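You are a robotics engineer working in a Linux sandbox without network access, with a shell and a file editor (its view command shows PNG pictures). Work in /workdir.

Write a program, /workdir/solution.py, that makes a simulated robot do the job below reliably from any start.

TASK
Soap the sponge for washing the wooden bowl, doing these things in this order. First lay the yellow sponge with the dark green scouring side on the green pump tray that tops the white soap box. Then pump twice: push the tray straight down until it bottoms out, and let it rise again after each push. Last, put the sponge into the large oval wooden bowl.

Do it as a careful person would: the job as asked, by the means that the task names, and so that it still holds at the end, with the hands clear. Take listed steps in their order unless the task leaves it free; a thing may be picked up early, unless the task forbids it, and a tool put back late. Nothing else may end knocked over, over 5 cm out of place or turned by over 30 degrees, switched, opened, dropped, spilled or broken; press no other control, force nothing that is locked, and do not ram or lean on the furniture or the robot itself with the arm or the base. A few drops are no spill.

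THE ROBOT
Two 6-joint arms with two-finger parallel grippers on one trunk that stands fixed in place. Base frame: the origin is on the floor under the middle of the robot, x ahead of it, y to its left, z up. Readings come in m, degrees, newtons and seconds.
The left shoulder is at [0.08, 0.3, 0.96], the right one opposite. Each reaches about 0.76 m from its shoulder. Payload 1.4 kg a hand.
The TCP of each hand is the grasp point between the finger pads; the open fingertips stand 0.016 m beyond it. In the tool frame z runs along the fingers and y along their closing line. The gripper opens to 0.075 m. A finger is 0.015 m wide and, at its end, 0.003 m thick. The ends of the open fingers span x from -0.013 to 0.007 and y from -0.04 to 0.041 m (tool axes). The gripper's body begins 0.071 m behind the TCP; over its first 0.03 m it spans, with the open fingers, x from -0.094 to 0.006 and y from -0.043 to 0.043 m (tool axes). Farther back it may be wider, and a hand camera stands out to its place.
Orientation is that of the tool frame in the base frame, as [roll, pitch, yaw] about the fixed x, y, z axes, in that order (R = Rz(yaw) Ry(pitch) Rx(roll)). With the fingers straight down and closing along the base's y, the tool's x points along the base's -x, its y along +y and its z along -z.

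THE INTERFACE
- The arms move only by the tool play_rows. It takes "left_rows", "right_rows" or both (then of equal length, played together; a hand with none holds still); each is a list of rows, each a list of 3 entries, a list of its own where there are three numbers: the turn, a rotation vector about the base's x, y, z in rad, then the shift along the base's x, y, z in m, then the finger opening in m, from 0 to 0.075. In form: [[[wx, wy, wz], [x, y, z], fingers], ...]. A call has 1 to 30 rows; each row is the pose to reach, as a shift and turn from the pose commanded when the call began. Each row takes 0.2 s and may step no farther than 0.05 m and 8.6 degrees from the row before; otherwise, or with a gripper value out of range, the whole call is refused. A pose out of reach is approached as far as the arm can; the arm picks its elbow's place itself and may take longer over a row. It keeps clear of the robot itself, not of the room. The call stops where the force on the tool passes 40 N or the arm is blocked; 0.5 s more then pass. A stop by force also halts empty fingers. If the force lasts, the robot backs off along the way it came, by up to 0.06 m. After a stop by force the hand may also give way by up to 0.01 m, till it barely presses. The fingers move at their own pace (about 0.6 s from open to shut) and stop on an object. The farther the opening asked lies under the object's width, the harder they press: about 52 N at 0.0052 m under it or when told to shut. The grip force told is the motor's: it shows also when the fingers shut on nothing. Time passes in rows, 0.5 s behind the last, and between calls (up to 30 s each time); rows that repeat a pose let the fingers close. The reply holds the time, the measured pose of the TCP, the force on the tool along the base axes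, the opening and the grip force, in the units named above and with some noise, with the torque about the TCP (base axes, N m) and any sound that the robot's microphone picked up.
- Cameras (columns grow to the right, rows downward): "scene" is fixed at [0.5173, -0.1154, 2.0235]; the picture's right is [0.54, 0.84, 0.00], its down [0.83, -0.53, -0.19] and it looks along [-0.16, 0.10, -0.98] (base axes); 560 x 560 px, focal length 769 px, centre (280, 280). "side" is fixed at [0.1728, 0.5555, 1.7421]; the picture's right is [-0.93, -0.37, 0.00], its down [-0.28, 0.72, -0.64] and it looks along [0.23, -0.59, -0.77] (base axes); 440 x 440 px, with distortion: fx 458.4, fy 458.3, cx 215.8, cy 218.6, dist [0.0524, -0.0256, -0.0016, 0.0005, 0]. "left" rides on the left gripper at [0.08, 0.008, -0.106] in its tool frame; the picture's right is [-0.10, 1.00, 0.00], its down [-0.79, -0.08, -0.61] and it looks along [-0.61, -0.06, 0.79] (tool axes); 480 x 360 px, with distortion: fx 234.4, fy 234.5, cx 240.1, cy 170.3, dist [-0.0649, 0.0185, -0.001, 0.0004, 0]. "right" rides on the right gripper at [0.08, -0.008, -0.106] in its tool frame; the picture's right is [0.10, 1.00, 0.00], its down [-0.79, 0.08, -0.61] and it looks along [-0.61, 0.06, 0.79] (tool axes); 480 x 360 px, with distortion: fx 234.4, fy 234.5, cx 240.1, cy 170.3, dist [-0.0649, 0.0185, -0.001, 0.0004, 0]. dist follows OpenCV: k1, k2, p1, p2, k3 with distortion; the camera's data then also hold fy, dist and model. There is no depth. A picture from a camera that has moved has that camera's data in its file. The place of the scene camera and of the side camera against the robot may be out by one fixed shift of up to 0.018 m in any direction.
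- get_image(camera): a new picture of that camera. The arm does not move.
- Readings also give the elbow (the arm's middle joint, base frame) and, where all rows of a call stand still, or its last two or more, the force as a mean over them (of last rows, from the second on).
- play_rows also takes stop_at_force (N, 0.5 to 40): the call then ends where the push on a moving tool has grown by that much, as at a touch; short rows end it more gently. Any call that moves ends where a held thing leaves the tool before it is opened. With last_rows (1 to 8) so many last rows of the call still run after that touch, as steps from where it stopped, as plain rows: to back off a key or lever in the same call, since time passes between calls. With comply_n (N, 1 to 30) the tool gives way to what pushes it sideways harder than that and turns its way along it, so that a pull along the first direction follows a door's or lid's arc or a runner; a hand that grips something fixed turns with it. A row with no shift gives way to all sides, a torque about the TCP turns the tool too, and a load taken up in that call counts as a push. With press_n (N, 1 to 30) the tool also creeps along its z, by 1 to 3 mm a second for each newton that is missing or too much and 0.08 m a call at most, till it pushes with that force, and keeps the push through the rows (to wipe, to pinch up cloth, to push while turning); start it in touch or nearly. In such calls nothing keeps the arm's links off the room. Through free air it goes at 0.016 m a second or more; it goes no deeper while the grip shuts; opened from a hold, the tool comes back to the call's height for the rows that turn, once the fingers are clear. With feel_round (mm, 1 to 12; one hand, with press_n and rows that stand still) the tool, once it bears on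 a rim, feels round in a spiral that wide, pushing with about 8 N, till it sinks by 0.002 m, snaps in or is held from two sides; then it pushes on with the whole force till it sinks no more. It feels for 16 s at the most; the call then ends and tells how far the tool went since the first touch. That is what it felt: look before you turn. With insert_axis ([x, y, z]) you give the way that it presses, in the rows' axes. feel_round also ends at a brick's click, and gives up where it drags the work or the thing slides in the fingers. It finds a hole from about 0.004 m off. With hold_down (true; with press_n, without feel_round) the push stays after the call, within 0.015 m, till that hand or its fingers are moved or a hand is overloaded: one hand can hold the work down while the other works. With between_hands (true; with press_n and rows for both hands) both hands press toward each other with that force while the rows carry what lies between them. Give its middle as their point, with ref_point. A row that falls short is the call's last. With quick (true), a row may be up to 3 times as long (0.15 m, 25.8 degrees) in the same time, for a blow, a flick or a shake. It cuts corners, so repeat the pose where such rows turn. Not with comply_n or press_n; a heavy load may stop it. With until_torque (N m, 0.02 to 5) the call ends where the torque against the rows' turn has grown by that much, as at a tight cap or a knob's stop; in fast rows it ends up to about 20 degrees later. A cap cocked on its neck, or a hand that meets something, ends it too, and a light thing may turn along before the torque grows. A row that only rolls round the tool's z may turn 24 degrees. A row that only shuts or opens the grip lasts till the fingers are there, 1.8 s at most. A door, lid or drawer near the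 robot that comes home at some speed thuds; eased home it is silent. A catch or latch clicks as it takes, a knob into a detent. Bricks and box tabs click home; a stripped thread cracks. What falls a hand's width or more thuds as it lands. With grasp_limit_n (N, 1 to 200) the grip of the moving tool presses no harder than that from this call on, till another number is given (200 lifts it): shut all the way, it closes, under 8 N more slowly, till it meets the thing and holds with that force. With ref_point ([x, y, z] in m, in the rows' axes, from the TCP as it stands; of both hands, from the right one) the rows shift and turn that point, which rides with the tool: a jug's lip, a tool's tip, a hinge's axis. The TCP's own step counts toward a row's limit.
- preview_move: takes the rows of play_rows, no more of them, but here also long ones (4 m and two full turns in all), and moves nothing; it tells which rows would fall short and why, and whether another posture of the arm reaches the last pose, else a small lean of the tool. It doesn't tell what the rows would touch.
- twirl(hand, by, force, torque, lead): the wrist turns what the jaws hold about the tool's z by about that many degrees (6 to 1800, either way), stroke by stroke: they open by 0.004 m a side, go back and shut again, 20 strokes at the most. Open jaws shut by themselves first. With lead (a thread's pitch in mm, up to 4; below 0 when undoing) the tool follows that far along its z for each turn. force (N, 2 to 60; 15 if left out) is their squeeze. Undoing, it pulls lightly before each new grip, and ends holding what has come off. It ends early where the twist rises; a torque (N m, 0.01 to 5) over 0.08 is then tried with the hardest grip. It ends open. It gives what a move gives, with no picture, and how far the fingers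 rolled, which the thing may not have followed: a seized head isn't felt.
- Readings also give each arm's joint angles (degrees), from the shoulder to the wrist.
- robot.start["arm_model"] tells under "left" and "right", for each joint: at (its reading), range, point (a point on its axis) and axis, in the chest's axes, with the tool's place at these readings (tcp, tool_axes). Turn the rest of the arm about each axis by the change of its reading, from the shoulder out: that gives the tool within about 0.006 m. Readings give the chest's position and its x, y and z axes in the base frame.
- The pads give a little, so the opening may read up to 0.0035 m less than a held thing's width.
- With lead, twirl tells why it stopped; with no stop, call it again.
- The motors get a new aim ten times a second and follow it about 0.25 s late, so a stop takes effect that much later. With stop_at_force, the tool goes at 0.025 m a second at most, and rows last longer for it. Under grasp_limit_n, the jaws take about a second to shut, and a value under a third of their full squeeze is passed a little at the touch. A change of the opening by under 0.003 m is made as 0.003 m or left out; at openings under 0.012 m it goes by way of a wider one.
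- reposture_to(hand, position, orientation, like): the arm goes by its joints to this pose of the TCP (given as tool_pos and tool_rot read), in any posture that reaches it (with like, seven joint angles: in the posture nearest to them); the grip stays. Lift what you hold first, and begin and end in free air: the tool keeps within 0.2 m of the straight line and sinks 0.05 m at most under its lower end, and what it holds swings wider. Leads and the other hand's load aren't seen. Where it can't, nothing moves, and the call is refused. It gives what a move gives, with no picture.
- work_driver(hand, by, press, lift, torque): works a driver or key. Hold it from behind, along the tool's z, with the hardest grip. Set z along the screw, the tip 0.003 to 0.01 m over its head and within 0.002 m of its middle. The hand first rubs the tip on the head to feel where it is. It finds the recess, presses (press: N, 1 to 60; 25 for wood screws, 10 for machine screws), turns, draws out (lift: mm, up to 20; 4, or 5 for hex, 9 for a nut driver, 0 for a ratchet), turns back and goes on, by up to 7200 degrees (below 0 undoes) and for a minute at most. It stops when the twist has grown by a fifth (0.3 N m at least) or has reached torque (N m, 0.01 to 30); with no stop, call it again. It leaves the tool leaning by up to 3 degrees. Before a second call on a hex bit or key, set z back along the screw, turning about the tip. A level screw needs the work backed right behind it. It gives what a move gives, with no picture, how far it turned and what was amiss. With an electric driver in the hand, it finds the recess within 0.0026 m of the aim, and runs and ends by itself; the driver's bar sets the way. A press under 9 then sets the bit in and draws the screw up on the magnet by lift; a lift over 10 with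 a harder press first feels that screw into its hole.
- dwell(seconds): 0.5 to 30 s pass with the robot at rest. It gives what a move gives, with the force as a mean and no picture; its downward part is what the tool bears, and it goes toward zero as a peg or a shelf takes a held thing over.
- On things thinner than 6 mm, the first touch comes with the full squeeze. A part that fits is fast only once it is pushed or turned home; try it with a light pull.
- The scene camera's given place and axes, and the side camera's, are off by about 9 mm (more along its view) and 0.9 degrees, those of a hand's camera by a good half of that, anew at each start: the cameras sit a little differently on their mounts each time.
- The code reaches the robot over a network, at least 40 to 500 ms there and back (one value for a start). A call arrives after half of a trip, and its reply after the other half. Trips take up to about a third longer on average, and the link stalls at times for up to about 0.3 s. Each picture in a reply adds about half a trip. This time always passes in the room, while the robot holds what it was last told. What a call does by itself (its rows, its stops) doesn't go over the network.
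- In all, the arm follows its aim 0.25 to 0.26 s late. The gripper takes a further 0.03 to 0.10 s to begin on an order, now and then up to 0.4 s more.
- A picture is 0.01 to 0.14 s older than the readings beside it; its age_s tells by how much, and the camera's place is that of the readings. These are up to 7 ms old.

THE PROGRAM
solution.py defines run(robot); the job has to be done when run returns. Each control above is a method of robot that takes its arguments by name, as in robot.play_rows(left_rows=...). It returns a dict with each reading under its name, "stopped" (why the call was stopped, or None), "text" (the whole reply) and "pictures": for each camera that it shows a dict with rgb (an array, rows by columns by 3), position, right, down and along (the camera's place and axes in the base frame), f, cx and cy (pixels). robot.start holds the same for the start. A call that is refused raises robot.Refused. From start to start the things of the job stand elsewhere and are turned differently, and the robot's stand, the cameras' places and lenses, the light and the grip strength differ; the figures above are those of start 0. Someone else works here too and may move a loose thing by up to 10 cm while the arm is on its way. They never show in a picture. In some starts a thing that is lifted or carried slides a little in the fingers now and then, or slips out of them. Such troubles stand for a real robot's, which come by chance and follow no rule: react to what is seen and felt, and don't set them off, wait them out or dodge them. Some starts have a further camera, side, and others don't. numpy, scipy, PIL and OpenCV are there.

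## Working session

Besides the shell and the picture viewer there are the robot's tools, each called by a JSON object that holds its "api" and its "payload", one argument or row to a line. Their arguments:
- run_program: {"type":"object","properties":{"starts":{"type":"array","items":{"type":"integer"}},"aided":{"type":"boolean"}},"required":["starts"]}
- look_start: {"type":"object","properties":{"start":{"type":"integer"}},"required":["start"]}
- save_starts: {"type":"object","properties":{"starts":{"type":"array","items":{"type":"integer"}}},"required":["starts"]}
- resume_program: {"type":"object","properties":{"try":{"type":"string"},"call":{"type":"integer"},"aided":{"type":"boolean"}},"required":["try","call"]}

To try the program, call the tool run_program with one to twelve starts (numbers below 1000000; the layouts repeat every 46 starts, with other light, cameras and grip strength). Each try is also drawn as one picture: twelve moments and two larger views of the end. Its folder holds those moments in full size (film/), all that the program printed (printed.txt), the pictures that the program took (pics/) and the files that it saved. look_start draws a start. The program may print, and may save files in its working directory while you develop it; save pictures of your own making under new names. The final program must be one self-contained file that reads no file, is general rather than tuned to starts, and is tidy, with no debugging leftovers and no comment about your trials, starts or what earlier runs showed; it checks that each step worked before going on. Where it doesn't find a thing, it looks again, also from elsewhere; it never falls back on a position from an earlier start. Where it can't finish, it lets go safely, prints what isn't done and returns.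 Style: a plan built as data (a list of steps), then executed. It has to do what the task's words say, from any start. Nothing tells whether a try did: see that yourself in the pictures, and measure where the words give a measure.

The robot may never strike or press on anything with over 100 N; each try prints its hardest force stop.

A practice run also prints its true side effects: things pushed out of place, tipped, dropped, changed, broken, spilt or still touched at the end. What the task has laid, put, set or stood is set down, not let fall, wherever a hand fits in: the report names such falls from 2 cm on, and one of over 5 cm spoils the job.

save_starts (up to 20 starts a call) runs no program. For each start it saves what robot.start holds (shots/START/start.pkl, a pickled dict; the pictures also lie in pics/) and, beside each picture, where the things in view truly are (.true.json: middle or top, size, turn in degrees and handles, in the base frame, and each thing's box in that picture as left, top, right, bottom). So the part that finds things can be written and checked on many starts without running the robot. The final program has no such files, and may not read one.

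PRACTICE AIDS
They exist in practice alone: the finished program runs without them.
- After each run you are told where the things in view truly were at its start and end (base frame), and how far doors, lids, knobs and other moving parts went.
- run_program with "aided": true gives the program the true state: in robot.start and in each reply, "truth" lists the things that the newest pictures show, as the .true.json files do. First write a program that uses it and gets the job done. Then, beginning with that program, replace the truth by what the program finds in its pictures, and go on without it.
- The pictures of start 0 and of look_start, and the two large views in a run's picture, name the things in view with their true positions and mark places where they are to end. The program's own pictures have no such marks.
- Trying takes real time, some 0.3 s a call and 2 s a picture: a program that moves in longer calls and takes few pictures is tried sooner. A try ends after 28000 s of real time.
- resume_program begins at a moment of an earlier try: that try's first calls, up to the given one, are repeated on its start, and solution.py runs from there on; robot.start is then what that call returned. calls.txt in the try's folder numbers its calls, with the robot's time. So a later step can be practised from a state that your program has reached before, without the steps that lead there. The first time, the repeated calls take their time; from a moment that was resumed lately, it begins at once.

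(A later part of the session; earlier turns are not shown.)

```bash
cd /workdir && cat k_see.py k_eyes.py
```

```text
# ---------------------------------------------------------------- finding things
def slab(size, middle=0.0):
    """Points on a block with rounded edges."""
    around, up = grid(np.radians([0, 45, 90]), np.radians([0, 45, 90]))
    radii = np.array([0.005, 0.005, 0.002])
    outward = np.column_stack([np.cos(up) * np.cos(around), np.cos(up) * np.sin(around), np.sin(up)])
    corner = size / 2 - radii + radii * outward
    signs = np.column_stack(grid([-1, 1], [-1, 1], [-1, 1]))
    return np.unique((signs[:, None] * corner).reshape(-1, 3).round(6), axis=0) + middle * UP


def bowl_shell():
    ring, angle = grid(np.arange(len(BOWL_OUTSIDE[0])), np.radians(np.arange(0, 360, 10)))
    reach, height = np.array(BOWL_OUTSIDE)[:, ring]
    return np.column_stack([reach * BOWL[0] / 2 * np.cos(angle), reach * BOWL[1] / 2 * np.sin(angle), height])


SHAPES = {"pad": slab(SPONGE * [1, 1, 0.25], SPONGE[2] * 0.375), "sponge": slab(SPONGE),
          "tray": slab(TRAY, BOX[2] - TRAY[2] / 2), "bowl": bowl_shell()}
STANDING = np.array([0.08, 0.08, 0.002, 0.015, 0.015, 1.0])  # doubt in the place and turn of a thing at rest
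LYING, ON_EDGE = Pose(SPONGE[2] / 2 * UP, np.eye(3)), Pose(SPONGE[1] / 2 * UP, turn(0, np.pi / 2))
LEANING = [Pose(0.042 * UP, turn(1, np.radians(slope))) for slope in (-42, 42)]
ON_WORKTOP = Pose(WORKTOP * UP, np.eye(3))
ON_TRAY = [way.shifted(BOX * UP) for way in (LYING, ON_EDGE)]
SPONGE_STANCES = [ON_WORKTOP @ way for way in [LYING, ON_EDGE, *ON_TRAY, *LEANING]]
SHOWN_BY = {"sponge": ("pad", "sponge"), "box": ("tray",), "bowl": ("bowl",)}


def masks(view, shape, soaped):
    """Masks, by several thresholds, in one of which the shape should stand out. Soap turns the sponge pale green."""
    green = view.coloured(70, 175, 0.15, 0.08)
    red = view.rgb[..., 0] / view.white
    if shape == "bowl":
        woods = ((44, 0.6, 0.4), (42, 0.5, 0.5), (39, 0.42, 0.6), (39, 0.66, 0.55))
        return [view.coloured(26, *limits) for limits in woods]
    if shape == "tray":
        return [green & (red > level) for level in (0.17, 0.26, 0.34)]
    if soaped:
        pale = view.rgb[..., 0] / (view.rgb[..., 1] + 1e-3)
        levels = (0.45, 0.56, 0.6, 0.64, 0.68, 0.72) if shape == "sponge" else ()
        return [green & (pale > level) & (red > 0.17) for level in levels]
    pads = [green & (red < level) for level in (0.2, 0.28, 0.4, 0.6)]
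    if shape == "pad":
        return pads
    return [pad | view.coloured(40, 100, sat, 0.2) for pad, sat in zip(pads, (0.45, 0.55, 0.5, 0.45))]


def opened(mask, width):
    return cv2.morphologyEx(mask.astype(np.uint8), cv2.MORPH_OPEN, np.ones((width, width), np.uint8))


def blobs(view, shape, soaped, rest, near):
    """Patches of the shape's colour over the worktop that have about its size; a carried sponge does not part them."""
    found = []
    size = np.ptp(SHAPES[shape], axis=0)
    for mask in masks(view, shape, soaped):
        mask = opened(mask & ~view.carried, 3 if view.tool is None else 5)
        _, parts, stats, _ = cv2.connectedComponentsWithStats(mask, connectivity=4)
        joined = cv2.connectedComponents(mask | view.carried, connectivity=4)[1]
        patches = [parts == label for label in np.flatnonzero(stats[:, cv2.CC_STAT_AREA] > 60)[1:]]
        parted = [patch for patch in patches if joined[patch][0] in joined[view.carried][:1]]
        for blob in patches + [a | b for a, b in itertools.combinations(parted, 2)]:
            area = blob.sum()
            height = rest + SHAPES[shape][:, 2].mean()
            place = view.on_level(np.argwhere(blob).mean(0)[::-1], height, near and near.pos)[0]
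            share = area * (view.depth(place) / view.focal[0]) ** 2 / (size[0] * size[1])
            if (0.04 < share < 3 and 0.2 < place[0] < 1.1 and -0.7 < place[1] < 0.6
                    and (near is None or np.linalg.norm((place - near.pos)[:2]) < 0.2)
                    and all(np.sum(blob ^ other) > 0.04 * area for other, _ in found)):
                found.append((blob, place))
    return found


@dataclass
class Sighting:
    """An outline in one picture that may be a thing's."""
    view: View
    thing: str
    shape: str
    edge: np.ndarray
    pose: Pose = None
    skew: Pose = None
    merit: float = 0.0

    @property
    def silhouette(self):
        return self.view.silhouette((self.skew @ self.pose).carry(SHAPES[self.shape]))


def adjust(sightings, guesses, doubt=STANDING):
    """Poses of the things and skews of the views that best explain the outlines, and what is left unexplained."""
    views = list({id(s.view): s.view for s in sightings}.values())

    def unpack(x):
        x = x[len(sightings):].reshape(-1, 6)
        poses = {name: Pose(guesses[name].pos + step[:3], spin_of(step[3:]) @ guesses[name].rot)
                 for name, step in zip(guesses, x * doubt)}
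        return poses, {id(view): view.skew(error) for view, error in zip(views, x[len(guesses):])}

    def residuals(x, slack):
        poses, skews = unpack(x)
        parts = [x]
        for s, halo in zip(sightings, x):
            corners = s.view.project_flat((skews[id(s.view)] @ poses[s.thing]).carry(SHAPES[s.shape]))
            off = (outside_by(corners, s.edge) + 1.5 * halo) / (0.8 + 0.006 * np.ptp(s.edge, axis=0).max()) / slack
            parts.append(np.sign(off) * np.sqrt(np.log1p(off ** 2) * 60 / max(len(off), 60)))
        return np.concatenate(parts)

    x = np.zeros(len(sightings) + 6 * (len(guesses) + len(views)))
    for slack in (20, 5, 1):
        x = least_squares(residuals, x, args=(slack,), ftol=3e-3 if slack > 1 else 1e-3, xtol=1e-3, max_nfev=20).x
    return *unpack(x), np.sum(residuals(x, 1) ** 2)


def fit_outline(sighting, blob, hidden, guess):
    """The sighting with the pose that suits its outline best, and its merit (0 to 1) in explaining the blob."""
    view = sighting.view
    poses, skews, unexplained = adjust([sighting], {sighting.thing: guess})
    fitted = replace(sighting, pose=poses[sighting.thing], skew=skews[id(view)])
    corners = (fitted.skew @ fitted.pose).carry(SHAPES[sighting.shape])
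    whole = view.silhouette(corners)
    overlap = np.sum(blob & whole) / np.sum(blob | (whole & ~hidden))
    flat = view.project_flat(corners).astype(np.float32)
    share = min(np.sum(blob) / cv2.contourArea(flat[hull_order(flat)]), 1)
    fitted.merit = overlap ** 3 * share ** 0.5 * np.exp(-unexplained / 100)
    if sighting.shape == "bowl":
        fitted.merit *= min(np.median(view.val[blob]) / view.white / 0.75, 1) ** 3
    return fitted


def sighting_of(view, thing, shape, blob):
    """The part of a blob's outline that is the thing's own edge, and the pixels that may hide the rest."""
    hidden = view.hidden & ~blob
    if shape == "tray":
        hidden |= view.coloured(40, 100, 0.5, 0.3)
    if shape == "bowl" and view.tool is None:
        hidden |= view.ahead > view.ahead[blob].max() - 0.012
    return Sighting(view, thing, shape, view.outline(blob, hidden)), hidden


def first_guess(sighting, place, stance):
    """The stance at this place, turned so that it comes nearest to the outline."""
    def miss(guess):
        corners = sighting.view.project_flat(guess.carry(SHAPES[sighting.shape]))
        return np.abs(outside_by(corners, sighting.edge)).mean()

    return min((Pose(place * [1, 1, 0], turn(2, yaw)) @ stance for yaw in np.radians(np.arange(0, 180, 15))), key=miss)


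def sightings_in(view, thing, stances, soaped=False, near=None):
    """Every patch that may show the thing in one of the stances (poses over the origin), the most telling first."""
    found = []
    for stance, shape in itertools.product(stances, SHOWN_BY[thing]):
        if shape == "pad" and stance.rot[2, 2] < 0.5:
            continue
        for blob, place in blobs(view, shape, soaped, stance.pos[2], near):
            sighting, hidden = sighting_of(view, thing, shape, blob)
            if len(sighting.edge) < 25:
                continue
            for guess in [first_guess(sighting, place, stance)] + ([] if near is None else [near]):
                fitted = fit_outline(sighting, blob, hidden, guess)
                if near is not None:
                    moved, turned = np.linalg.norm((fitted.pose.pos - near.pos)[:2]), fitted.pose.yaw - near.yaw
                    fitted.merit *= (0.8 + 0.2 * np.exp(-(moved / 0.01) ** 2)) * (1 - 0.4 * np.sin(turned) ** 2)
                found.append(fitted)
    return sorted(found, key=lambda s: -s.merit)


def contrast(view, likeness, pixels, across):
    """How clearly each of these outline pixels parts a thing's colours from others; NaN where it cannot be seen."""
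    inside, outside = (view.sample(likeness, pixels + side * across) for side in (-1, 1))
    seen = view.frames(pixels) & (~view.hides(pixels + across) | ((inside > 0.3) & ~view.carried.any()))
    return np.where(seen, np.clip((inside - outside) / 0.15, -1, 1) * np.minimum(inside / 0.45, 1), np.nan)


NUDGES = np.column_stack(grid(*[np.arange(-0.012, 0.0121, 0.0015)] * 3))


def nudge(view, shape, soaped, pose):
    """The small shift that lays the shape's outline best on the picture, and how well it then covers its colours."""
    likeness = view.mint if soaped and shape == "sponge" else np.mean(masks(view, shape, False), 0, dtype=np.float32)
    rim, normal = view.rim(pose.carry(SHAPES[shape]), 200)
    across = normal * np.minimum(0.003 * view.focal[0] / np.maximum(view.depth(rim), 0.02), 15)[:, None]
    seen = np.isfinite(contrast(view, likeness, view.project(rim)[None], across)[0]) & (view.depth(rim) > 0.02)
    if seen.sum() < 12:
        return np.zeros(3), 0.0
    pixels = view.project(rim[seen] + NUDGES[:, None])
    fits = np.nan_to_num(contrast(view, likeness, pixels, across[seen]), nan=0.4).mean(1)
    weights = np.exp(fits / 0.03 - np.sum((NUDGES / 0.008) ** 2, 1))
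    shift = weights @ NUDGES / weights.sum()
    parts = cv2.connectedComponents(opened((likeness > 0.3) & ~view.hidden, 5))[1]

    def overlap(lengthwise):
        whole = view.silhouette(pose.shifted(shift + lengthwise * pose.rot[:, 0]).carry(SHAPES[shape])) & ~view.hidden
        blob = np.isin(parts, parts[whole]) & (parts > 0)
        return np.sum(blob & whole) / max(np.sum(blob | whole), 1)

    shows_an_end = overlap(0) > max(overlap(-0.04), overlap(0.04)) + 0.05
    return shift, overlap(0) * shows_an_end


def soaped_sponge_near(view, guess):
    """Thresholds hardly part the soaped sponge from the tray, so its outline is tried out round a guessed pose."""
    rng = np.random.default_rng(0)
    best = guess[None]
    for scale, reach, count in ((1.0, 4.5, 30000), (0.4, 3.5, 6000), (0.2, 2.5, 4000), (0.1, 2.5, 3000)):
        steps = rng.normal(0, scale, (count, 6)) * [0.012, 0.012, 0.01, 0.04, 0.04, 0.09]
        parents = best[np.arange(count) % len(best.pos)]
        trials = Pose(parents.pos + steps[:, :3], spin_of(steps[:, 3:]) @ parents.rot)
        rim, normal = view.rim(best[0].carry(SHAPES["sponge"]), 60)
        pixels = view.project(trials.carry(best[0].local(rim)))
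        fits = np.nan_to_num(contrast(view, view.mint, pixels, reach * normal), nan=0.5).mean(1)
        best = trials[np.argsort(-fits)[:30]]
    blob = view.silhouette(best[0].carry(SHAPES["sponge"]))
    if fits.max() < 0.8 or blob.sum() < 500:
        return []
    hidden = view.hidden & (view.mint < 0.3)
    sighting = Sighting(view, "sponge", "sponge", view.outline(blob, hidden))
    if len(sighting.edge) <= 25:
        return []
    start = Pose(np.append(best.pos[0, :2], guess.pos[2]), turn(2, best[0].yaw - guess.yaw) @ guess.rot)
    return [replace(fit_outline(sighting, blob, hidden, start), merit=fits.max() ** 4)]


def soaped_sightings_in(view, stances, near):
    if near is None:
        return sightings_in(view, "sponge", stances, True)
    found = soaped_sponge_near(view, near)
    if not found:
        for rough in sightings_in(view, "sponge", stances, True, near)[:1]:
            found = soaped_sponge_near(view, rough.pose)
    return found


def alike(pose, other):
    """Whether two poses have about the same slant."""
    return abs(pose.rot[:, 2] @ other.rot[:, 2]) > 0.85


def agreeing(sightings):
    """Of one thing's sightings, the set from different views that tells the most about one place."""
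    def backing(anchor):
        best = {}
        for s in sightings:
            rays = np.array([anchor.pose.pos, (s.skew @ s.pose).pos]) - s.view.pos
            lengths = np.linalg.norm(rays, axis=1)
            apart = np.linalg.norm(rays[0] / lengths[0] - rays[1] / lengths[1])
            if (apart < 2.5 * s.view.doubt[3] + 0.05 / lengths[1] and abs(np.sin(s.pose.yaw - anchor.pose.yaw)) < 0.5
                    and abs(s.pose.pos[2] - anchor.pose.pos[2]) < 0.008 and alike(s.pose, anchor.pose)):
                best.setdefault(id(s.view), s)
        return [anchor] + [s for key, s in best.items() if key != id(anchor.view)]

    def weight(group):
        """Far to the right, a patch may well be a reflection."""
        mirrored = np.exp(-(max(-group[0].pose.pos[1] - 0.36, 0) / 0.1) ** 2)
        return sum(s.merit ** 2 for s in group) * mirrored * (1.0 if group[0].view.tool is None else 0.8)

    sightings = sorted((s for s in sightings if s.merit > 0.2), key=lambda s: -s.merit)
    return max(map(backing, sightings), key=weight, default=[])


def front_edge(view, behind):
    """Where the bright worktop ends towards the robot, searched for from a line that is known to lie on it."""
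    x = np.arange(behind + 0.03, 0.2, -0.005)
    points = np.column_stack(grid(x, np.linspace(-0.25, 0.15, 21), WORKTOP)).reshape(len(x), -1, 3)
    pixels = view.project(points)
    seen = view.frames(pixels) & ~view.hides(pixels)
    light = view.sample(view.val, pixels)
    bright = seen & (light > 0.6 * np.percentile(light[:6], 70))
    dark = np.sum(seen & ~bright, 1) > np.maximum(2 * bright.sum(1), 4)
    return x[dark.argmax()] if dark.any() else np.nan


def looks_pale(sighting):
    """Whether a sighting has the colour of the soaped sponge, or of the tray."""
    view = sighting.view
    whole = sighting.silhouette & ~view.hidden
    red, green = view.rgb[..., 0], view.rgb[..., 1]
    pale = view.coloured(80, 175, 0.15, 0.35) & (red > 0.55 * green) & (red > 0.28 * view.white)
    return np.sum(whole & pale) > 0.7 * np.sum(whole)


def shows_hole(sighting):
    """Whether a sighting has a dot in it, like the soap hole in the bare tray."""
    view = sighting.view
    radius = int(0.006 * view.focal[0] / max(view.depth(sighting.pose.pos), 0.05)) + 1
    ring = cv2.circle(np.zeros((2 * radius + 1,) * 2, np.uint8), (radius, radius), radius, 1)
    red = np.log(view.rgb[..., 0] + 0.01)
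    inner = cv2.erode((sighting.silhouette & view.coloured(80, 175, 0.15, 0.15)).astype(np.uint8), ring) > 0
    return np.any(inner & (np.maximum(cv2.erode(red, ring) - red, red - cv2.dilate(red, ring)) > 0.37))


def coincide(sighting, other):
    """Whether two sightings show the same patch of one picture."""
    if sighting.view is not other.view:
        return False
    patch, other_patch = sighting.silhouette, other.silhouette
    return np.sum(patch & other_patch) > 0.5 * np.sum(patch | other_patch)


def stance_of(pose):
    """A pose without its place and turn on the worktop."""
    return Pose(pose.pos * UP, turn(2, -pose.yaw) @ pose.rot)


def at_rest(pose, stances):
    """A pose with the height and slant of the stance that it comes nearest to."""
    way = min(stances, key=lambda way: (not alike(stance_of(pose), way), abs(way.pos[2] - pose.pos[2])))
    return Pose(pose.pos * [1, 1, 0], turn(2, pose.yaw)) @ way


class Eyes:
    """Takes pictures and keeps the room up to date from them."""

    def __init__(self, link, arms, room):
        self.link, self.arms, self.room = link, arms, room
        pictures = link.state["pictures"]
        self.fixed = [camera for camera in pictures if camera not in HANDS]
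        self.mount = {hand: arms[hand].reading.inverted() @ camera_pose(pictures[hand]) for hand in HANDS}
        self.mount_score = {hand: -20 * np.sum(MOUNT_SHIFTS ** 2, 1) for hand in HANDS}
        self.soaped = False

    def view(self, camera):
        """A new picture, with the pixels marked that the arms and a carried sponge cover."""
        picture = self.link.picture(camera)
        if camera in HANDS:
            pose = camera_pose(picture).shifted(-SAG * UP)
            view = View(picture, pose, pose @ self.mount[camera].inverted())
            if self.arms[camera]["finger_gap"] > OPEN - 0.002:
                self.mount_score[camera] += np.maximum(fingertip_fit(view), 0) ** 2
            view.pos = view.pos + view.tool.rot @ MOUNT_SHIFTS[self.mount_score[camera].argmax()]
        else:
            view = View(picture, camera_pose(picture))
        for hand, arm in self.arms.items():
            tool = view.tool if hand == camera else arm.tool
            centres, radii = arm_balls(tool, forward(hand, arm.joints)[2], arm["finger_gap"])
            view.hidden |= view.covered_by(centres, radii + (0.002 if hand == camera else 0.015))
            if arm.held is not None and view.depth(tool.pos) > 0.08:
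                view.carried |= view.silhouette((tool @ arm.held).carry(slab(SPONGE + 0.008)))
        view.hidden |= view.carried
        return view

    def sightings(self, views, thing, stances, near=None):
        """The soaped sponge has nearly the tray's colour, so it is looked for only if no dry one shows clearly."""
        found = (s for view in views for s in sightings_in(view, thing, stances, near=near))
        if thing != "sponge":
            return list(found)
        found = [] if self.soaped else [s for s in found if not looks_pale(s)]
        if all(s.merit < 0.6 for s in found):
            soaped = (s for view in views for s in soaped_sightings_in(view, stances, near))
            found += [s for s in soaped if looks_pale(s) and not shows_hole(s)]
        return found

    def take_in(self, groups, views, doubt=STANDING):
        """Work out the things' poses and the hands' misreadings from agreeing sightings."""
        guesses = {thing: group[0].pose for thing, group in groups.items()}
        poses, skews, _ = adjust(sum(groups.values(), []), guesses, doubt)
        for thing, pose in poses.items():
            known = getattr(self.room, thing)
            half_turns = 0 if known is None else np.round((known.yaw - pose.yaw) / np.pi)
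            setattr(self.room, thing, Pose(pose.pos, pose.rot @ turn(2, np.pi * half_turns)))
        for hand in HANDS:
            skew = skews.get(id(views.get(hand)))
            if skew is not None:
                shift = (skew @ views[hand].tool).pos - views[hand].tool.pos
                self.room.misread[hand] = Pose(shift + SAG * UP, skew.rot)
        if "sponge" in groups:
            self.soaped = self.soaped or any(s.merit > 0.6 and looks_pale(s) for s in groups["sponge"])
        self.link.robot.saw(self, groups, views) #DBG

    def find_sponge(self, views, box, bare_tray):
        """Agreeing sightings of the sponge, at the height of what it rests on. Once handled, it may rest in any way."""
        def possible(pose):
            return box is None or not afloat(pose, box, 0.03)

        untouched = self.room.sponge is None or self.room.box is None
        stances = SPONGE_STANCES[:1] if untouched else SPONGE_STANCES
        group = agreeing([s for s in self.sightings(views, "sponge", stances)
                          if possible(s.pose) and not any(coincide(s, tray) for tray in bare_tray)])
        if group and not untouched:
            free = adjust(group, {"sponge": group[0].pose}, STANDING + [0, 0, 0.05, 0, 0, 0])[0]["sponge"]
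            ways = [way for way in stances if abs(way.rot[2, 2] - free.rot[2, 2]) < 0.15]
            rests = filter(possible, [free.shifted((way.pos - free.pos) * UP) for way in ways])
            group[0].pose = min(rests, key=lambda rest: abs(rest.pos[2] - free.pos[2]), default=group[0].pose)
        return group

    def survey(self, with_sponge):
        """Look for the things anywhere on the worktop with all cameras; tells which were not found."""
        room = self.room
        views = {camera: self.view(camera) for camera in self.fixed + list(HANDS)}
        groups = {thing: agreeing(self.sightings(views.values(), thing, [ON_WORKTOP])) for thing in ("box", "bowl")}
        box = next((s.pose for s in groups["box"] if s.merit > 0.5), None)
        if with_sponge:
            bare_tray = groups["box"] if any(map(shows_hole, groups["box"])) else []
            groups["sponge"] = self.find_sponge(views.values(), box, bare_tray)
        covered = box is None and any(s.pose.pos[2] > WORKTOP + BOX[2] for s in groups.get("sponge", [])[:1])
        if covered:
            del groups["box"]
        found = {thing: group for thing, group in groups.items() if group}
        if found:
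            self.take_in(found, views)
        for thing in found:
            setattr(room, thing, at_rest(getattr(room, thing), SPONGE_STANCES if thing == "sponge" else [ON_WORKTOP]))
        if covered and room.sponge.rot[2, 2] > 0.5 and not room.sponge_on_tray():
            room.box = room.box.shifted((room.sponge.pos - room.box.pos) * [1, 1, 0])
        if np.isinf(room.front) and room.box is not None and room.sponge is not None:
            nearest, room.left = min(room.box.pos[0], room.sponge.pos[0]), max(room.box.pos[1], room.sponge.pos[1])
            edge = np.fmax.reduce([front_edge(views[camera], nearest) for camera in self.fixed])
            room.front = np.fmin(nearest, edge + 0.06)
        return set(groups) - set(found)

    def close_up(self, thing, *cameras):
        """Look for a thing about where it was last seen; tells how far from there it lies."""
        known = getattr(self.room, thing)
        views = {camera: self.view(camera) for camera in cameras}
        found = self.sightings(views.values(), thing, [stance_of(known)], known)
        group = agreeing(found)
        if not group:
            self.link.robot.saw(self, {}, views, found) #DBG
            raise Setback(f"the {thing} is not to be seen where it was")
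        first, doubt = group[0], STANDING
        turned = (first.pose.yaw - known.yaw + np.pi / 2) % np.pi - np.pi / 2
        if abs(turned) < 0.3 and np.linalg.norm(first.pose.pos - known.pos) < 0.03:
            first.pose, doubt = Pose(first.pose.pos, turn(2, -turned) @ first.pose.rot), np.append(STANDING[:5], 0.06)
        self.take_in({thing: group}, views, doubt)
        pose = getattr(self.room, thing)
        setattr(self.room, thing, at_rest(pose, [stance_of(known)]))
        return np.linalg.norm((pose.pos - known.pos)[:2])

    def glance(self, thing, hand):
        """The small shift at which a hand's camera sees the thing, or None if it is not about where it should be."""
        view, tool = self.view(hand), self.arms[hand].tool
        expected = view.tool @ tool.inverted() @ getattr(self.room, thing)
        shift, overlap = nudge(view, SHOWN_BY[thing][-1], self.soaped, expected)
        self.link.robot.glanced(self, hand, thing, view, shift, overlap) #DBG
        return shift if overlap > (0.75 if thing == "box" else 0.45) else None

    def sees_sponge_caught(self, hand):
        """Whether there is green at the open fingertips that is neither the tray nor the sponge where it should lie."""
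        view = self.view(hand)
        seen = view.tool @ self.arms[hand].tool.inverted()
        green = opened(view.coloured(80, 175, 0.2, 0.1) & ~view.hidden, 5) > 0
        green &= view.covered_by(view.tool.carry(np.array([[0, -0.02, 0.016], [0, 0.02, 0.016]])), [0.035, 0.035])
        green &= ~view.silhouette((seen @ self.room.sponge).carry(slab(SPONGE + 0.024)))
        green &= ~view.silhouette((seen @ self.room.box).carry(slab(TRAY + 0.024, BOX[2] - TRAY[2] / 2)))
        print("  caught", green.sum()) #DBG
        return green.sum() > 130

    def bowl_has_stayed(self):
        """Whether the fixed cameras still see the bowl where it was."""
        known = self.room.bowl
        try:
            if self.close_up("bowl", *self.fixed) < 0.025:
                self.room.bowl = known
                return True
        except Setback:
            pass
        return False

    def sees_sponge_in_bowl(self, hand):
        """Whether a camera sees some square centimetres of the sponge's green through the bowl's opening."""
        rim = self.room.bowl.carry(SHAPES["bowl"][SHAPES["bowl"][:, 2] > BOWL[2] - 0.001])
        for camera in [hand] + self.fixed:
            view = self.view(camera)
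            green = opened(view.silhouette(rim) & view.coloured(70, 175, 0.2, 0.2) & ~view.hidden, 3)
            print("  in bowl", camera, (1e4 * green.sum() * (view.depth(self.room.bowl.pos) / view.focal[0]) ** 2).round(1)) #DBG
            if green.sum() * (view.depth(self.room.bowl.pos) / view.focal[0]) ** 2 > 6e-4:
                return True
        return False
```

```bash
cd /workdir && cat k_plan.py k_move.py
```

```text
# ---------------------------------------------------------------- choosing poses
HOVER = 0.06
TILTS = np.radians(np.arange(-60, 61, 10))
SLANTS, SLANT_COST = np.radians([0, -10, 10, -20, 20]), 12.0
TRAY_FACE = np.column_stack(grid(np.linspace(-0.5, 0.5, 5) * TRAY[0], np.linspace(-0.5, 0.5, 4) * TRAY[1], BOX[2]))


def shortfall(margin, ample):
    """0 where a margin is ample, 1 where none is left."""
    return np.maximum(1 - margin / ample, 0) ** 2


def cheapest(options):
    return min(options, key=lambda option: option[0])


def strain(room, hand, tool, gap, held=None, touching=False):
    """Cost of tool poses: infinite out of reach or in collision, higher near either."""
    q, slack = room.joints_for(hand, tool)
    cost = np.full(slack.shape, np.inf)
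    near = (slack > np.radians(3)) & (q[..., 2] > LEAST_ELBOW + np.radians(1))
    free = room.clearance(hand, q[near], gap, held)[1]
    tips, rest = free[:, :4].min(1), free[:, 4:].min(1)
    value = (shortfall(np.degrees(slack[near]), 12) + shortfall(np.degrees(q[near][:, 2]) - 32, 18)
             + 2 * shortfall(rest, 0.015))
    cost[near] = np.where((rest > 0) & (touching | (tips > 0)), value, np.inf)
    return cost


def way_out(tool, sponge):
    """Direction in which the open hand leaves the sponge: up and back along its length."""
    length = sponge.rot[..., 0]
    lean = np.sum(tool.rot[..., 2] * length, -1, keepdims=True)
    way = sponge.rot[..., 2] - 0.6 * lean * length
    return way / np.linalg.norm(way, axis=-1, keepdims=True)


def over(sponge, grasp, height):
    """The tool's pose for a grasp, drawn back so far along its way out."""
    tool = sponge @ grasp
    return tool.shifted(height * way_out(tool, sponge))


def grasp_poses(heading, tilt, roll, back):
    """The fingertips reach equally deep at any tilt, and are centred at any roll."""
    rot = tool_axes(heading, tilt, roll)
    height = 0.011 * np.cos(tilt) - 0.005 + 0.03 * np.abs(np.sin(roll))
    return Pose(np.column_stack([-back * np.cos(heading), -0.014 * rot[:, 1, 2], height]), rot)


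def sees_end_only(grasp):
    """Whether the hand's camera hangs so low in a grasp that it is level with the sponge."""
    return grasp.rot[..., 2, 0] < -0.8


def grasp_set():
    """Tool poses in the sponge's frame that close across its width, their costs, and the holds that they come to."""
    rolls, backs = np.radians([-12, -6, 0, 6, 12]), [-0.026, -0.013, 0.0, 0.013, 0.026]
    heading, tilt, roll, back = grid([0, np.pi], TILTS, rolls, backs)
    grasps = grasp_poses(heading, tilt, roll, back)
    cost = ((np.degrees(roll) / 4.5) ** 2 + (back / 0.022) ** 2 + ((np.degrees(tilt) - 10) / 50) ** 2
            + 3.5 * sees_end_only(grasps))
    kinds, kind_of = np.unique([tilt, back], axis=1, return_inverse=True)
    holds = grasp_poses(0 * kinds[0], kinds[0], 0 * kinds[0], kinds[1]).inverted()
    return grasps, cost, holds, kind_of


GRASPS, GRASP_COST, HOLDS, HOLD_OF = grasp_set()


def access(room, hand, sponge, grasps=GRASPS, hover=HOVER):
    """Cost of coming to the sponge (one pose or many) with each grasp and leaving it again."""
    sponge = Pose(sponge.pos[..., None, :], sponge.rot[..., None, :, :])
    return strain(room, hand, sponge @ grasps, OPEN) + 0.5 * strain(room, hand, over(sponge, grasps, hover), OPEN)


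def aslant(cost):
    """Costs of laying the sponge down with each grasp, from those of access: one end of it may come down first."""
    slant = np.abs(TILTS[:, None] - TILTS)
    extra = np.where(slant < SLANTS.max() + 0.01, SLANT_COST * slant, np.inf)
    by_tilt = cost.reshape(len(cost), 2, 1, len(TILTS), len(GRASP_COST) // (2 * len(TILTS)))
    return np.min(by_tilt + extra[..., None], -2).reshape(cost.shape)


def laying(room, arm, seats, seat_cost):
    """The best of these seats for the sponge in an arm's hand, and the sponge's pose for letting go there; or None."""
    poses = seats[:, None] @ Pose(np.abs(SLANTS)[:, None] * SPONGE[0] / 4 * UP, turn(1, SLANTS))
    cost = access(room, arm.hand, poses, arm.held.inverted()[None], hover=0.02)[..., 0]
    cost += SLANT_COST * np.abs(SLANTS) + seat_cost[:, None]
    if np.isinf(cost.min(initial=np.inf)):
        return None
    seat, slant = np.unravel_index(cost.argmin(), cost.shape)
    print("seat", seat, np.degrees(SLANTS[slant]).round(), cost.min().round(1)) #DBG
    return seats[seat], poses[seat, slant]


def tray_seats(room):
    """Poses of the sponge on the tray, with the cost of lying askew."""
    skew = np.radians([0, -12, 12, -25, 25, -45, 45, -68, 68, 90])
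    skew = np.concatenate([skew, skew + np.pi])
    seat = room.box.pos + UP * (BOX[2] + SPONGE[2] / 2)
    return Pose(np.tile(seat, (len(skew), 1)), turn(2, room.box.yaw + skew)), 9 * np.abs(np.sin(skew))


def worktop_seats(room):
    """Poses of the sponge on free worktop."""
    x, y = grid(np.arange(0.34, 0.62, 0.04), np.arange(-0.25, 0.2, 0.06))
    places = np.column_stack([x, y, np.full(len(x), WORKTOP + SPONGE[2] / 2)])
    places = places[room.is_free(places, 0.075)]
    index, yaw = grid(np.arange(len(places)), np.radians(np.arange(0, 360, 30)))
    return Pose(places[index], turn(2, yaw))


def hangs(sponge):
    """1 where the sponge hangs by its end, 0 where it is more nearly level."""
    return np.clip((np.abs(sponge.rot[..., 2, 0]) - 0.8) / 0.08, 0, 1)


def bowl_settling(sponge):
    """How far the sponge's middle sinks when let go at these poses (in the bowl's frame), and how far it rolls."""
    azimuth = np.arctan2(sponge.rot[..., 1, 0], sponge.rot[..., 0, 0])
    along, across = grid([-1.0, 1.0], [-1.0, 1.0])
    corners = np.column_stack([along, across, -np.ones(4)]) * (SPONGE / 2 - [0.003, 0.003, 0])
    pitch = roll = 0 * azimuth
    for _ in range(6):
        rot = turn(2, azimuth) @ turn(1, pitch) @ turn(0, roll)
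        points = Pose(sponge.pos * [1, 1, 0], rot).carry(corners)
        rise = np.interp(bowl_reach(points), *BOWL_INSIDE) - points[..., 2]
        pitch, roll = pitch - 0.5 * rise @ along / (2 * SPONGE[0]), roll + 0.5 * rise @ across / (2 * SPONGE[1])
    normal, reach = rot[..., 2], bowl_reach(sponge.pos)
    misfit = np.degrees(np.arccos(np.minimum(np.abs(np.sum(normal * sponge.rot[..., 2], -1)), 1)))
    slope = np.degrees(np.arccos(normal[..., 2]))
    tumbles = np.clip(np.max([(misfit - 20) / 30, (slope - 38) / 15, (reach - 0.6) / 0.1, hangs(sponge)], 0), 0, 1)
    stands = np.clip((np.abs(sponge.rot[..., 2, 0]) - 0.94) / 0.04, 0, 1) * np.clip((0.5 - reach) / 0.2, 0, 1)
    floor = BOWL_INSIDE[1][0] + SPONGE[2] / 2 + 0.003 + 0.012 * stands
    drop = sponge.pos[..., 2] - (rise.mean(-1) * (1 - tumbles) + floor * tumbles)
    return drop, np.sum(normal * sponge.rot[..., 1], -1) * (1 - hangs(sponge))


def bowl_cost(room, tool, held):
    """Cost of letting go at these tool poses. The opening fingers need room at the rim, and a sponge that rolls
    as it settles may wedge between them."""
    def from_wall(pose, balls):
        return (bowl_distance(pose.carry(balls[:, :3])) - balls[:, 3]).min(-1)

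    hand = room.bowl.inverted() @ tool
    sponge = hand @ held
    drop, roll = bowl_settling(sponge)
    reach, finger_under = bowl_reach(sponge.pos), tool.rot[..., 2, 1]
    cost = (400 * np.maximum(drop - 0.006, 0) + 200 * np.maximum(sponge.pos[..., 2] - 0.045, 0)
            + 1500 * np.maximum(-from_wall(sponge, sponge_balls()), 0)
            + 3 * shortfall(from_wall(hand, hand_balls(OPEN)[4:10]), 0.015)
            + 30 * roll ** 2 + 14 * finger_under ** 2 + 4 * reach ** 2)
    return np.where(reach < 0.8, cost, np.inf)


def bowl_release(room, hand, holds, breed=12):
    """For each hold (the sponge's pose in the tool), the best tool pose to let go in the bowl, and its cost."""
    def tools(spec):
        pos = room.bowl.carry(spec[..., :3])
        return Pose(pos, tool_axes(heading_of(pos - arm_base(hand)) + spec[..., 3], spec[..., 4], 0.0, spec[..., 5]))

    rng = np.random.default_rng(0)
    span = np.array([0.15, 0.10, 0.05, 0.4, 0.7, 2.0])
    spec = rng.uniform(-1, 1, (60000, 6)) * span + [0, 0, 0.078, 0, 0.8, 0]
    spec = spec[bowl_reach(spec) < 0.85]
    spec = spec[np.argsort(~np.isfinite(strain(room, hand, tools(spec), OPEN)), kind="stable")[:40 * breed]]
    spec = np.tile(spec, (len(holds.pos), 1, 1))
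    for scale in 0.2 * 0.72 ** np.arange(9):
        cost = strain(room, hand, tools(spec), OPEN) + bowl_cost(room, tools(spec), holds[:, None])
        best = np.take_along_axis(spec, np.argsort(cost)[:, :10, None], 1)
        fresh = np.repeat(best, breed, 1)
        spec = np.concatenate([best, fresh + rng.normal(0, scale, fresh.shape) * span], 1)
        if np.isinf(cost).all():
            break
    return tools(best[:, 0]), cost.min(1)


def bowl_exit(room, hand, tool):
    """The shift by which the open hand leaves the sponge in the bowl: back and up, but not along its closing line."""
    lift = np.array([0.3, 0.6, 1.0, 1.5, 2.5])
    ways = lift[:, None] * (UP - tool.rot[:, 1] * tool.rot[2, 1]) - tool.rot[:, 2]
    ways *= 0.07 / np.linalg.norm(ways, axis=1, keepdims=True)
    places = tool.pos + np.array([0.2, 0.5, 1.0])[:, None, None] * ways
    cost = strain(room, hand, Pose(places, np.broadcast_to(tool.rot, places.shape + (3,))), OPEN, touching=True)
    return ways[np.argmin(np.minimum(cost, 10).sum(0) + 0.5 * np.log(lift) ** 2)]


def press(room, hand, now):
    """Cost, hand and tool pose for pushing on the sponge's middle with shut fingertips, as upright as may be."""
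    top = room.sponge.pos + UP * SPONGE[2] / 2
    tilt, spin = grid(np.radians(np.arange(0, 66, 5)), np.radians(np.arange(-90, 91, 15)))
    rot = tool_axes(heading_of(top - arm_base(hand)), tilt, 0.0, spin)
    tools = Pose(top - 0.016 * rot[..., 2], rot)
    cost = (strain(room, hand, tools.shifted(-0.02 * UP), SHUT, touching=True)
            + strain(room, hand, tools.shifted(0.04 * UP), SHUT)
            + 6 * (1 - np.cos(tilt)) + 0.5 * angle_between(rot, now.rot) + 3 * np.linalg.norm(now.pos - top))
    return cost.min(), hand, tools[cost.argmin()]


def sweep(room, hand, quarter):
    """Cost, hand, tool pose in the sponge's frame, and pull for shifting the sponge by one of its four sides."""
    sponge = room.sponge
    side = turn(2, sponge.yaw + quarter * np.pi / 2)[:, 0]
    out, top = np.abs(np.array([side, UP]) @ sponge.rot) @ SPONGE / 2
    tilt, veer, spin = np.radians(grid(np.arange(10, 66, 5), np.arange(-45, 46, 15), np.arange(-90, 91, 30)))
    rot = tool_axes(heading_of(sponge.pos - arm_base(hand)) + veer, tilt, 0.0, spin)
    behind = out + 0.008 + 0.012 * np.maximum(rot[..., 2] @ side, 0) / np.cos(tilt)
    tools = Pose(sponge.pos + behind[:, None] * side + (top - 0.012) * UP - 0.016 * rot[..., 2], rot)
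    bearing, length = grid(np.radians([-30, -15, 0, 15, 30]), [0.06, 0.09, 0.12])
    pulls = -length[:, None] * (turn(2, bearing) @ side)
    ends = Pose(sponge.pos + pulls, np.tile(turn(2, sponge.yaw), (len(pulls), 1, 1)))
    onward = np.min([access(room, taker, ends) + GRASP_COST for taker in HANDS], (0, 2))
    clear = room.is_free(ends.pos, 0.05) & (room.room_at(sponge.pos + pulls / 2) > 0.03)
    outcome = np.where(clear, np.minimum(onward, 20) + 8 * bearing ** 2 - 20 * length + 100 * out, np.inf)
    way = np.array([sum(strain(room, hand, tools.shifted(share * pull), SHUT) for share in (0, 0.5, 1))
                    for pull in pulls])
    cost = way + outcome[:, None] + strain(room, hand, tools.shifted(0.026 * UP), SHUT) + veer ** 2 + 4 * tilt
    pull, tool = np.unravel_index(cost.argmin(), cost.shape)
    return cost.min(), hand, sponge.inverted() @ tools[tool], pulls[pull]


def vantage(room, hand, near, held, mount, points, reach, steep):
    """A tool pose not far from near, in which the hand's camera looks down on the points past fingers and sponge."""
    shift = RANDOM.uniform([-1, -1, 0.3], [1, 1, 1.2], (20000, 3)) * reach
    swing = RANDOM.normal(0, 2 * reach, (20000, 3)) * RANDOM.uniform(0, 1, (20000, 1))
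    tools = Pose(near.pos + shift, spin_of(swing) @ near.rot)
    cameras = tools @ mount
    rays = points - cameras.pos[:, None]
    rays /= np.linalg.norm(rays, axis=-1, keepdims=True)
    local = rays @ cameras.rot
    seen = np.all(np.abs(local[..., :2]) < [0.92, 0.64] * local[..., 2:], -1)
    centres, radii = arm_balls(mount.inverted(), np.zeros((5, 3)), OPEN if held is None else PINCH, held)
    for centre, radius in zip(centres, radii + 0.01):
        if centre[2] > 1.2 * radius:
            seen &= local @ centre < np.sqrt(centre @ centre - radius ** 2)
    grazing = np.maximum(rays[..., 2].mean(1) + steep, 0)
    past_edge = np.maximum(room.front - tools.pos[:, 0], 0)
    cost = (strain(room, hand, tools, OPEN, held) + 15 * (1 - seen.mean(1)) + 15 * grazing + 60 * past_edge
            + (2 * np.linalg.norm(shift, axis=1) + 0.4 * np.linalg.norm(swing, axis=1)) / reach)
    if np.isinf(cost.min()):
        raise Setback(f"the {hand} arm has no place to look from")
    return tools[cost.argmin()]


# ---------------------------------------------------------------- moving
def eased(count):
    """Shares of the way for so many rows, gentle at both ends."""
    t = np.arange(1, count + 1) / count
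    return t - np.sin(2 * np.pi * t) / (2 * np.pi) * 0.8


def route(room, hand, start, goal, gap, held):
    """Dense joint path from start to goal, bent to keep clear of all; a held sponge stays low over the worktop."""
    rng = np.random.default_rng(0)
    t = np.linspace(0, 1, 33)[:, None]
    bumps = np.stack([np.sin(np.pi * t), np.sin(2 * np.pi * t), np.sin(np.pi * t) ** 0.5])[..., 0]
    spread = np.array([0.5, 0.25, 0.25])[:, None] * [0.3, 0.5, 0.5, 0.5, 0.4, 0.6]

    def paths(weights):
        return start + (goal - start) * t + bumps.T @ weights

    def rate(q):
        centres, free = room.clearance(hand, q, gap, held, with_sponge=held is None)
        allowed = np.minimum(np.minimum(free[:, :1] + 0.25 * t, free[:, -1:] + 0.25 * (1 - t)), 0.035)
        short = np.maximum(allowed - free, 0).max(2)
        past = np.maximum(np.maximum(JOINT_LOW + 0.03 - q, q - JOINT_HIGH + 0.03), 0)[:, 1:-1].sum((1, 2))
        straight = np.maximum(np.minimum(0.6, q[:, [0, -1], 2].min(1))[:, None] - q[..., 2], 0).sum(1)
        length = np.linalg.norm(np.diff(centres, axis=1), axis=-1).mean(2).sum(1)
        x, _, z = np.moveaxis(centres[:, :, 0], -1, 0)
        astray = np.maximum(z - z[:, [0, -1]].max(), 0) + 2 * np.maximum(x[:, [0, -1]].min() - x, 0)
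        cost = length + 3 * astray.mean(1) * (held is not None) + 600 * (short ** 2).sum(1) + 5 * past + straight
        return cost, (np.minimum(allowed, 0) - free).max((1, 2))

    best = np.zeros((3, 6))
    for scale in (1.0, 0.5, 0.3, 0.2, 0.12, 0.07):
        weights = best + np.concatenate([np.zeros((1, 3, 6)), rng.normal(0, scale, (90, 3, 6)) * spread])
        cost, depth = rate(paths(weights))
        best = weights[cost.argmin()]
    if depth[cost.argmin()] > 0.008:
        raise Setback(f"no clear way for the {hand} arm")
    return paths(best)


class Arm:
    """One arm's controls, in terms of the hand's true pose as far as it is known."""

    def __init__(self, link, room, hand):
        self.link, self.room, self.hand = link, room, hand
        self.gap = OPEN
        self.held = None
        self.ordered = Pose(np.zeros(3), np.eye(3))  # the sum of all orders, of which the soft joints keep back some

    def __getitem__(self, reading):
        return np.array(self.link.state[f"{self.hand}_{reading}"], float)

    @property
    def reading(self):
        return Pose(self["tool_pos"], Rotation.from_euler("xyz", self["tool_rot"], degrees=True).as_matrix())

    @property
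    def tool(self):
        return self.room.as_true(self.hand, self.reading)

    @property
    def joints(self):
        angles = np.radians(np.delete(self["joint angles"], 2) - [0, 0, 0, 0, 90, 0])
        return angles * [-SIDE[self.hand], 1, 1, 1, -SIDE[self.hand], -SIDE[self.hand]]

    def play(self, readings, gap=None, rest=0):
        """Lead the hand through poses as the motors read them, a row each; tells why it was stopped, if it was."""
        self.gap = self.gap if gap is None else gap
        origin = self.reading
        order = list(range(len(readings.pos))) + [-1] * rest
        for first in range(0, len(order), 30):
            part = readings[order[first:first + 30]]
            turns = Rotation.from_matrix(part.rot @ origin.rot.T).as_rotvec()
            rows = [[w.tolist(), (p - origin.pos).tolist(), float(self.gap)] for w, p in zip(turns, part.pos)]
            stopped = self.link.play(self.hand, rows)
            if stopped:
                return stopped
            self.ordered = self.ordered.changed(origin, part[-1])
            origin = part[-1]
        return None

    def reaches(self, tool):
        q, slack = self.room.joints_for(self.hand, tool)
        return (slack > 0) & (q[..., 2] > LEAST_ELBOW)

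    def straight(self, goal, step, rest=0):
        """Go straight to a pose as the motors read it."""
        now = self.reading
        shift, swing = goal.pos - now.pos, Rotation.from_matrix(goal.rot @ now.rot.T).as_rotvec()
        share = eased(int(max(np.linalg.norm(shift) / step, np.linalg.norm(swing) / 0.06)) + 1)[:, None]
        return self.play(Pose(now.pos + share * shift, spin_of(share * swing) @ now.rot), rest=rest)

    def line(self, goal, step=0.01, rest=0):
        """Go straight to a pose, or to one a little nearer the shoulder if it lies too far out."""
        nearer = np.arange(0, 0.05, 0.002)[:, None] * level_unit(arm_base(self.hand) - goal.pos)
        goal = goal.shifted(nearer[self.reaches(goal.shifted(nearer)).argmax()])
        return self.straight(self.room.as_read(self.hand, goal), step, rest)

    def retrace(self, ordered):
        """Take back what has been ordered since, so that a pressing arm unbends along the way it came."""
        self.straight(self.reading.changed(self.ordered, ordered), 0.012)

    def settle(self, goal, within, tries=3):
        """Take up what the soft joints have left short."""
        for _ in range(tries):
            tool = self.tool
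            if np.linalg.norm(goal.pos - tool.pos) < within and angle_between(goal.rot, tool.rot) < 0.03 + 3 * within:
                break
            self.check(self.line(goal, 0.005))

    def move(self, goal, within=0.002):
        self.check(self.line(goal, 0.008))
        self.settle(goal, within)

    def sink(self, goal, within=0.003):
        """Come down to a pose, or to where the hand rests below it; tells how much of the order is left unspent."""
        unspent = 0.0
        for _ in range(3):
            self.check(self.line(goal, 0.006))
            unspent += max(self.tool.pos[2] - goal.pos[2], 0)
            if self.tool.pos[2] < goal.pos[2] + within:
                break
        return unspent

    def set_on(self, goal):
        """Come down until the load is borne, and stop leaning on it."""
        unspent = self.sink(goal)
        self.check(self.line(self.tool.shifted(unspent * UP)))

    def follow(self, path, gap=None, step=0.025):
        """Play a joint path at a pace that keeps each row's shift and turn small."""
        pos, rot, _ = forward(self.hand, path)
        effort = np.max([np.linalg.norm(np.diff(pos, axis=0), axis=1) / step, angle_between(rot[1:], rot[:-1]) / 0.075,
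                         np.abs(np.diff(path, axis=0)).max(1) / 0.085], 0)
        done = np.append(0, np.cumsum(effort + 1e-6))
        marks = eased(int(done[-1]) + 2) * done[-1]
        q = np.column_stack([np.interp(marks, done, joint) for joint in path.T])
        return self.play(Pose(*forward(self.hand, q)[:2]), gap)

    def way_to(self, q):
        return route(self.room, self.hand, self.joints, q, OPEN if self.held is None else PINCH, self.held)

    def tool_at(self, q):
        return self.room.as_true(self.hand, Pose(*forward(self.hand, q)[:2]))

    def go(self, q, gap=None):
        """Travel to these joint angles, round whatever is in the way."""
        self.check(self.follow(self.way_to(q), gap))
        self.settle(self.tool_at(q), 0.008, 2)

    def grip(self, gap):
        self.play(self.reading[None], gap, rest=4)

    def holding(self):
        return self["grip_force"] > 2.5 and self["finger_gap"] > 0.015

    def check(self, stopped):
        """After a move: the sponge must still be held, and nothing must have stopped the arm."""
        if self.held is not None and not self.holding():
            self.held = None
            self.grip(OPEN)
            raise Setback("the sponge slipped out of the hand")
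        if stopped:
            raise Setback(f"the {self.hand} arm was stopped: {stopped}")


class Link:
    """The calls to the robot, and its latest readings."""

    def __init__(self, robot):
        self.robot = robot
        self.state = robot.start

    def play(self, hand, rows):
        try:
            self.state = self.robot.play_rows(**{f"{hand}_rows": rows})
        except self.robot.Refused as refusal:
            raise Setback(f"a move was refused: {refusal}") from refusal
        return self.state["stopped"]

    def picture(self, camera):
        return self.robot.get_image(camera=camera)["pictures"][camera]
```

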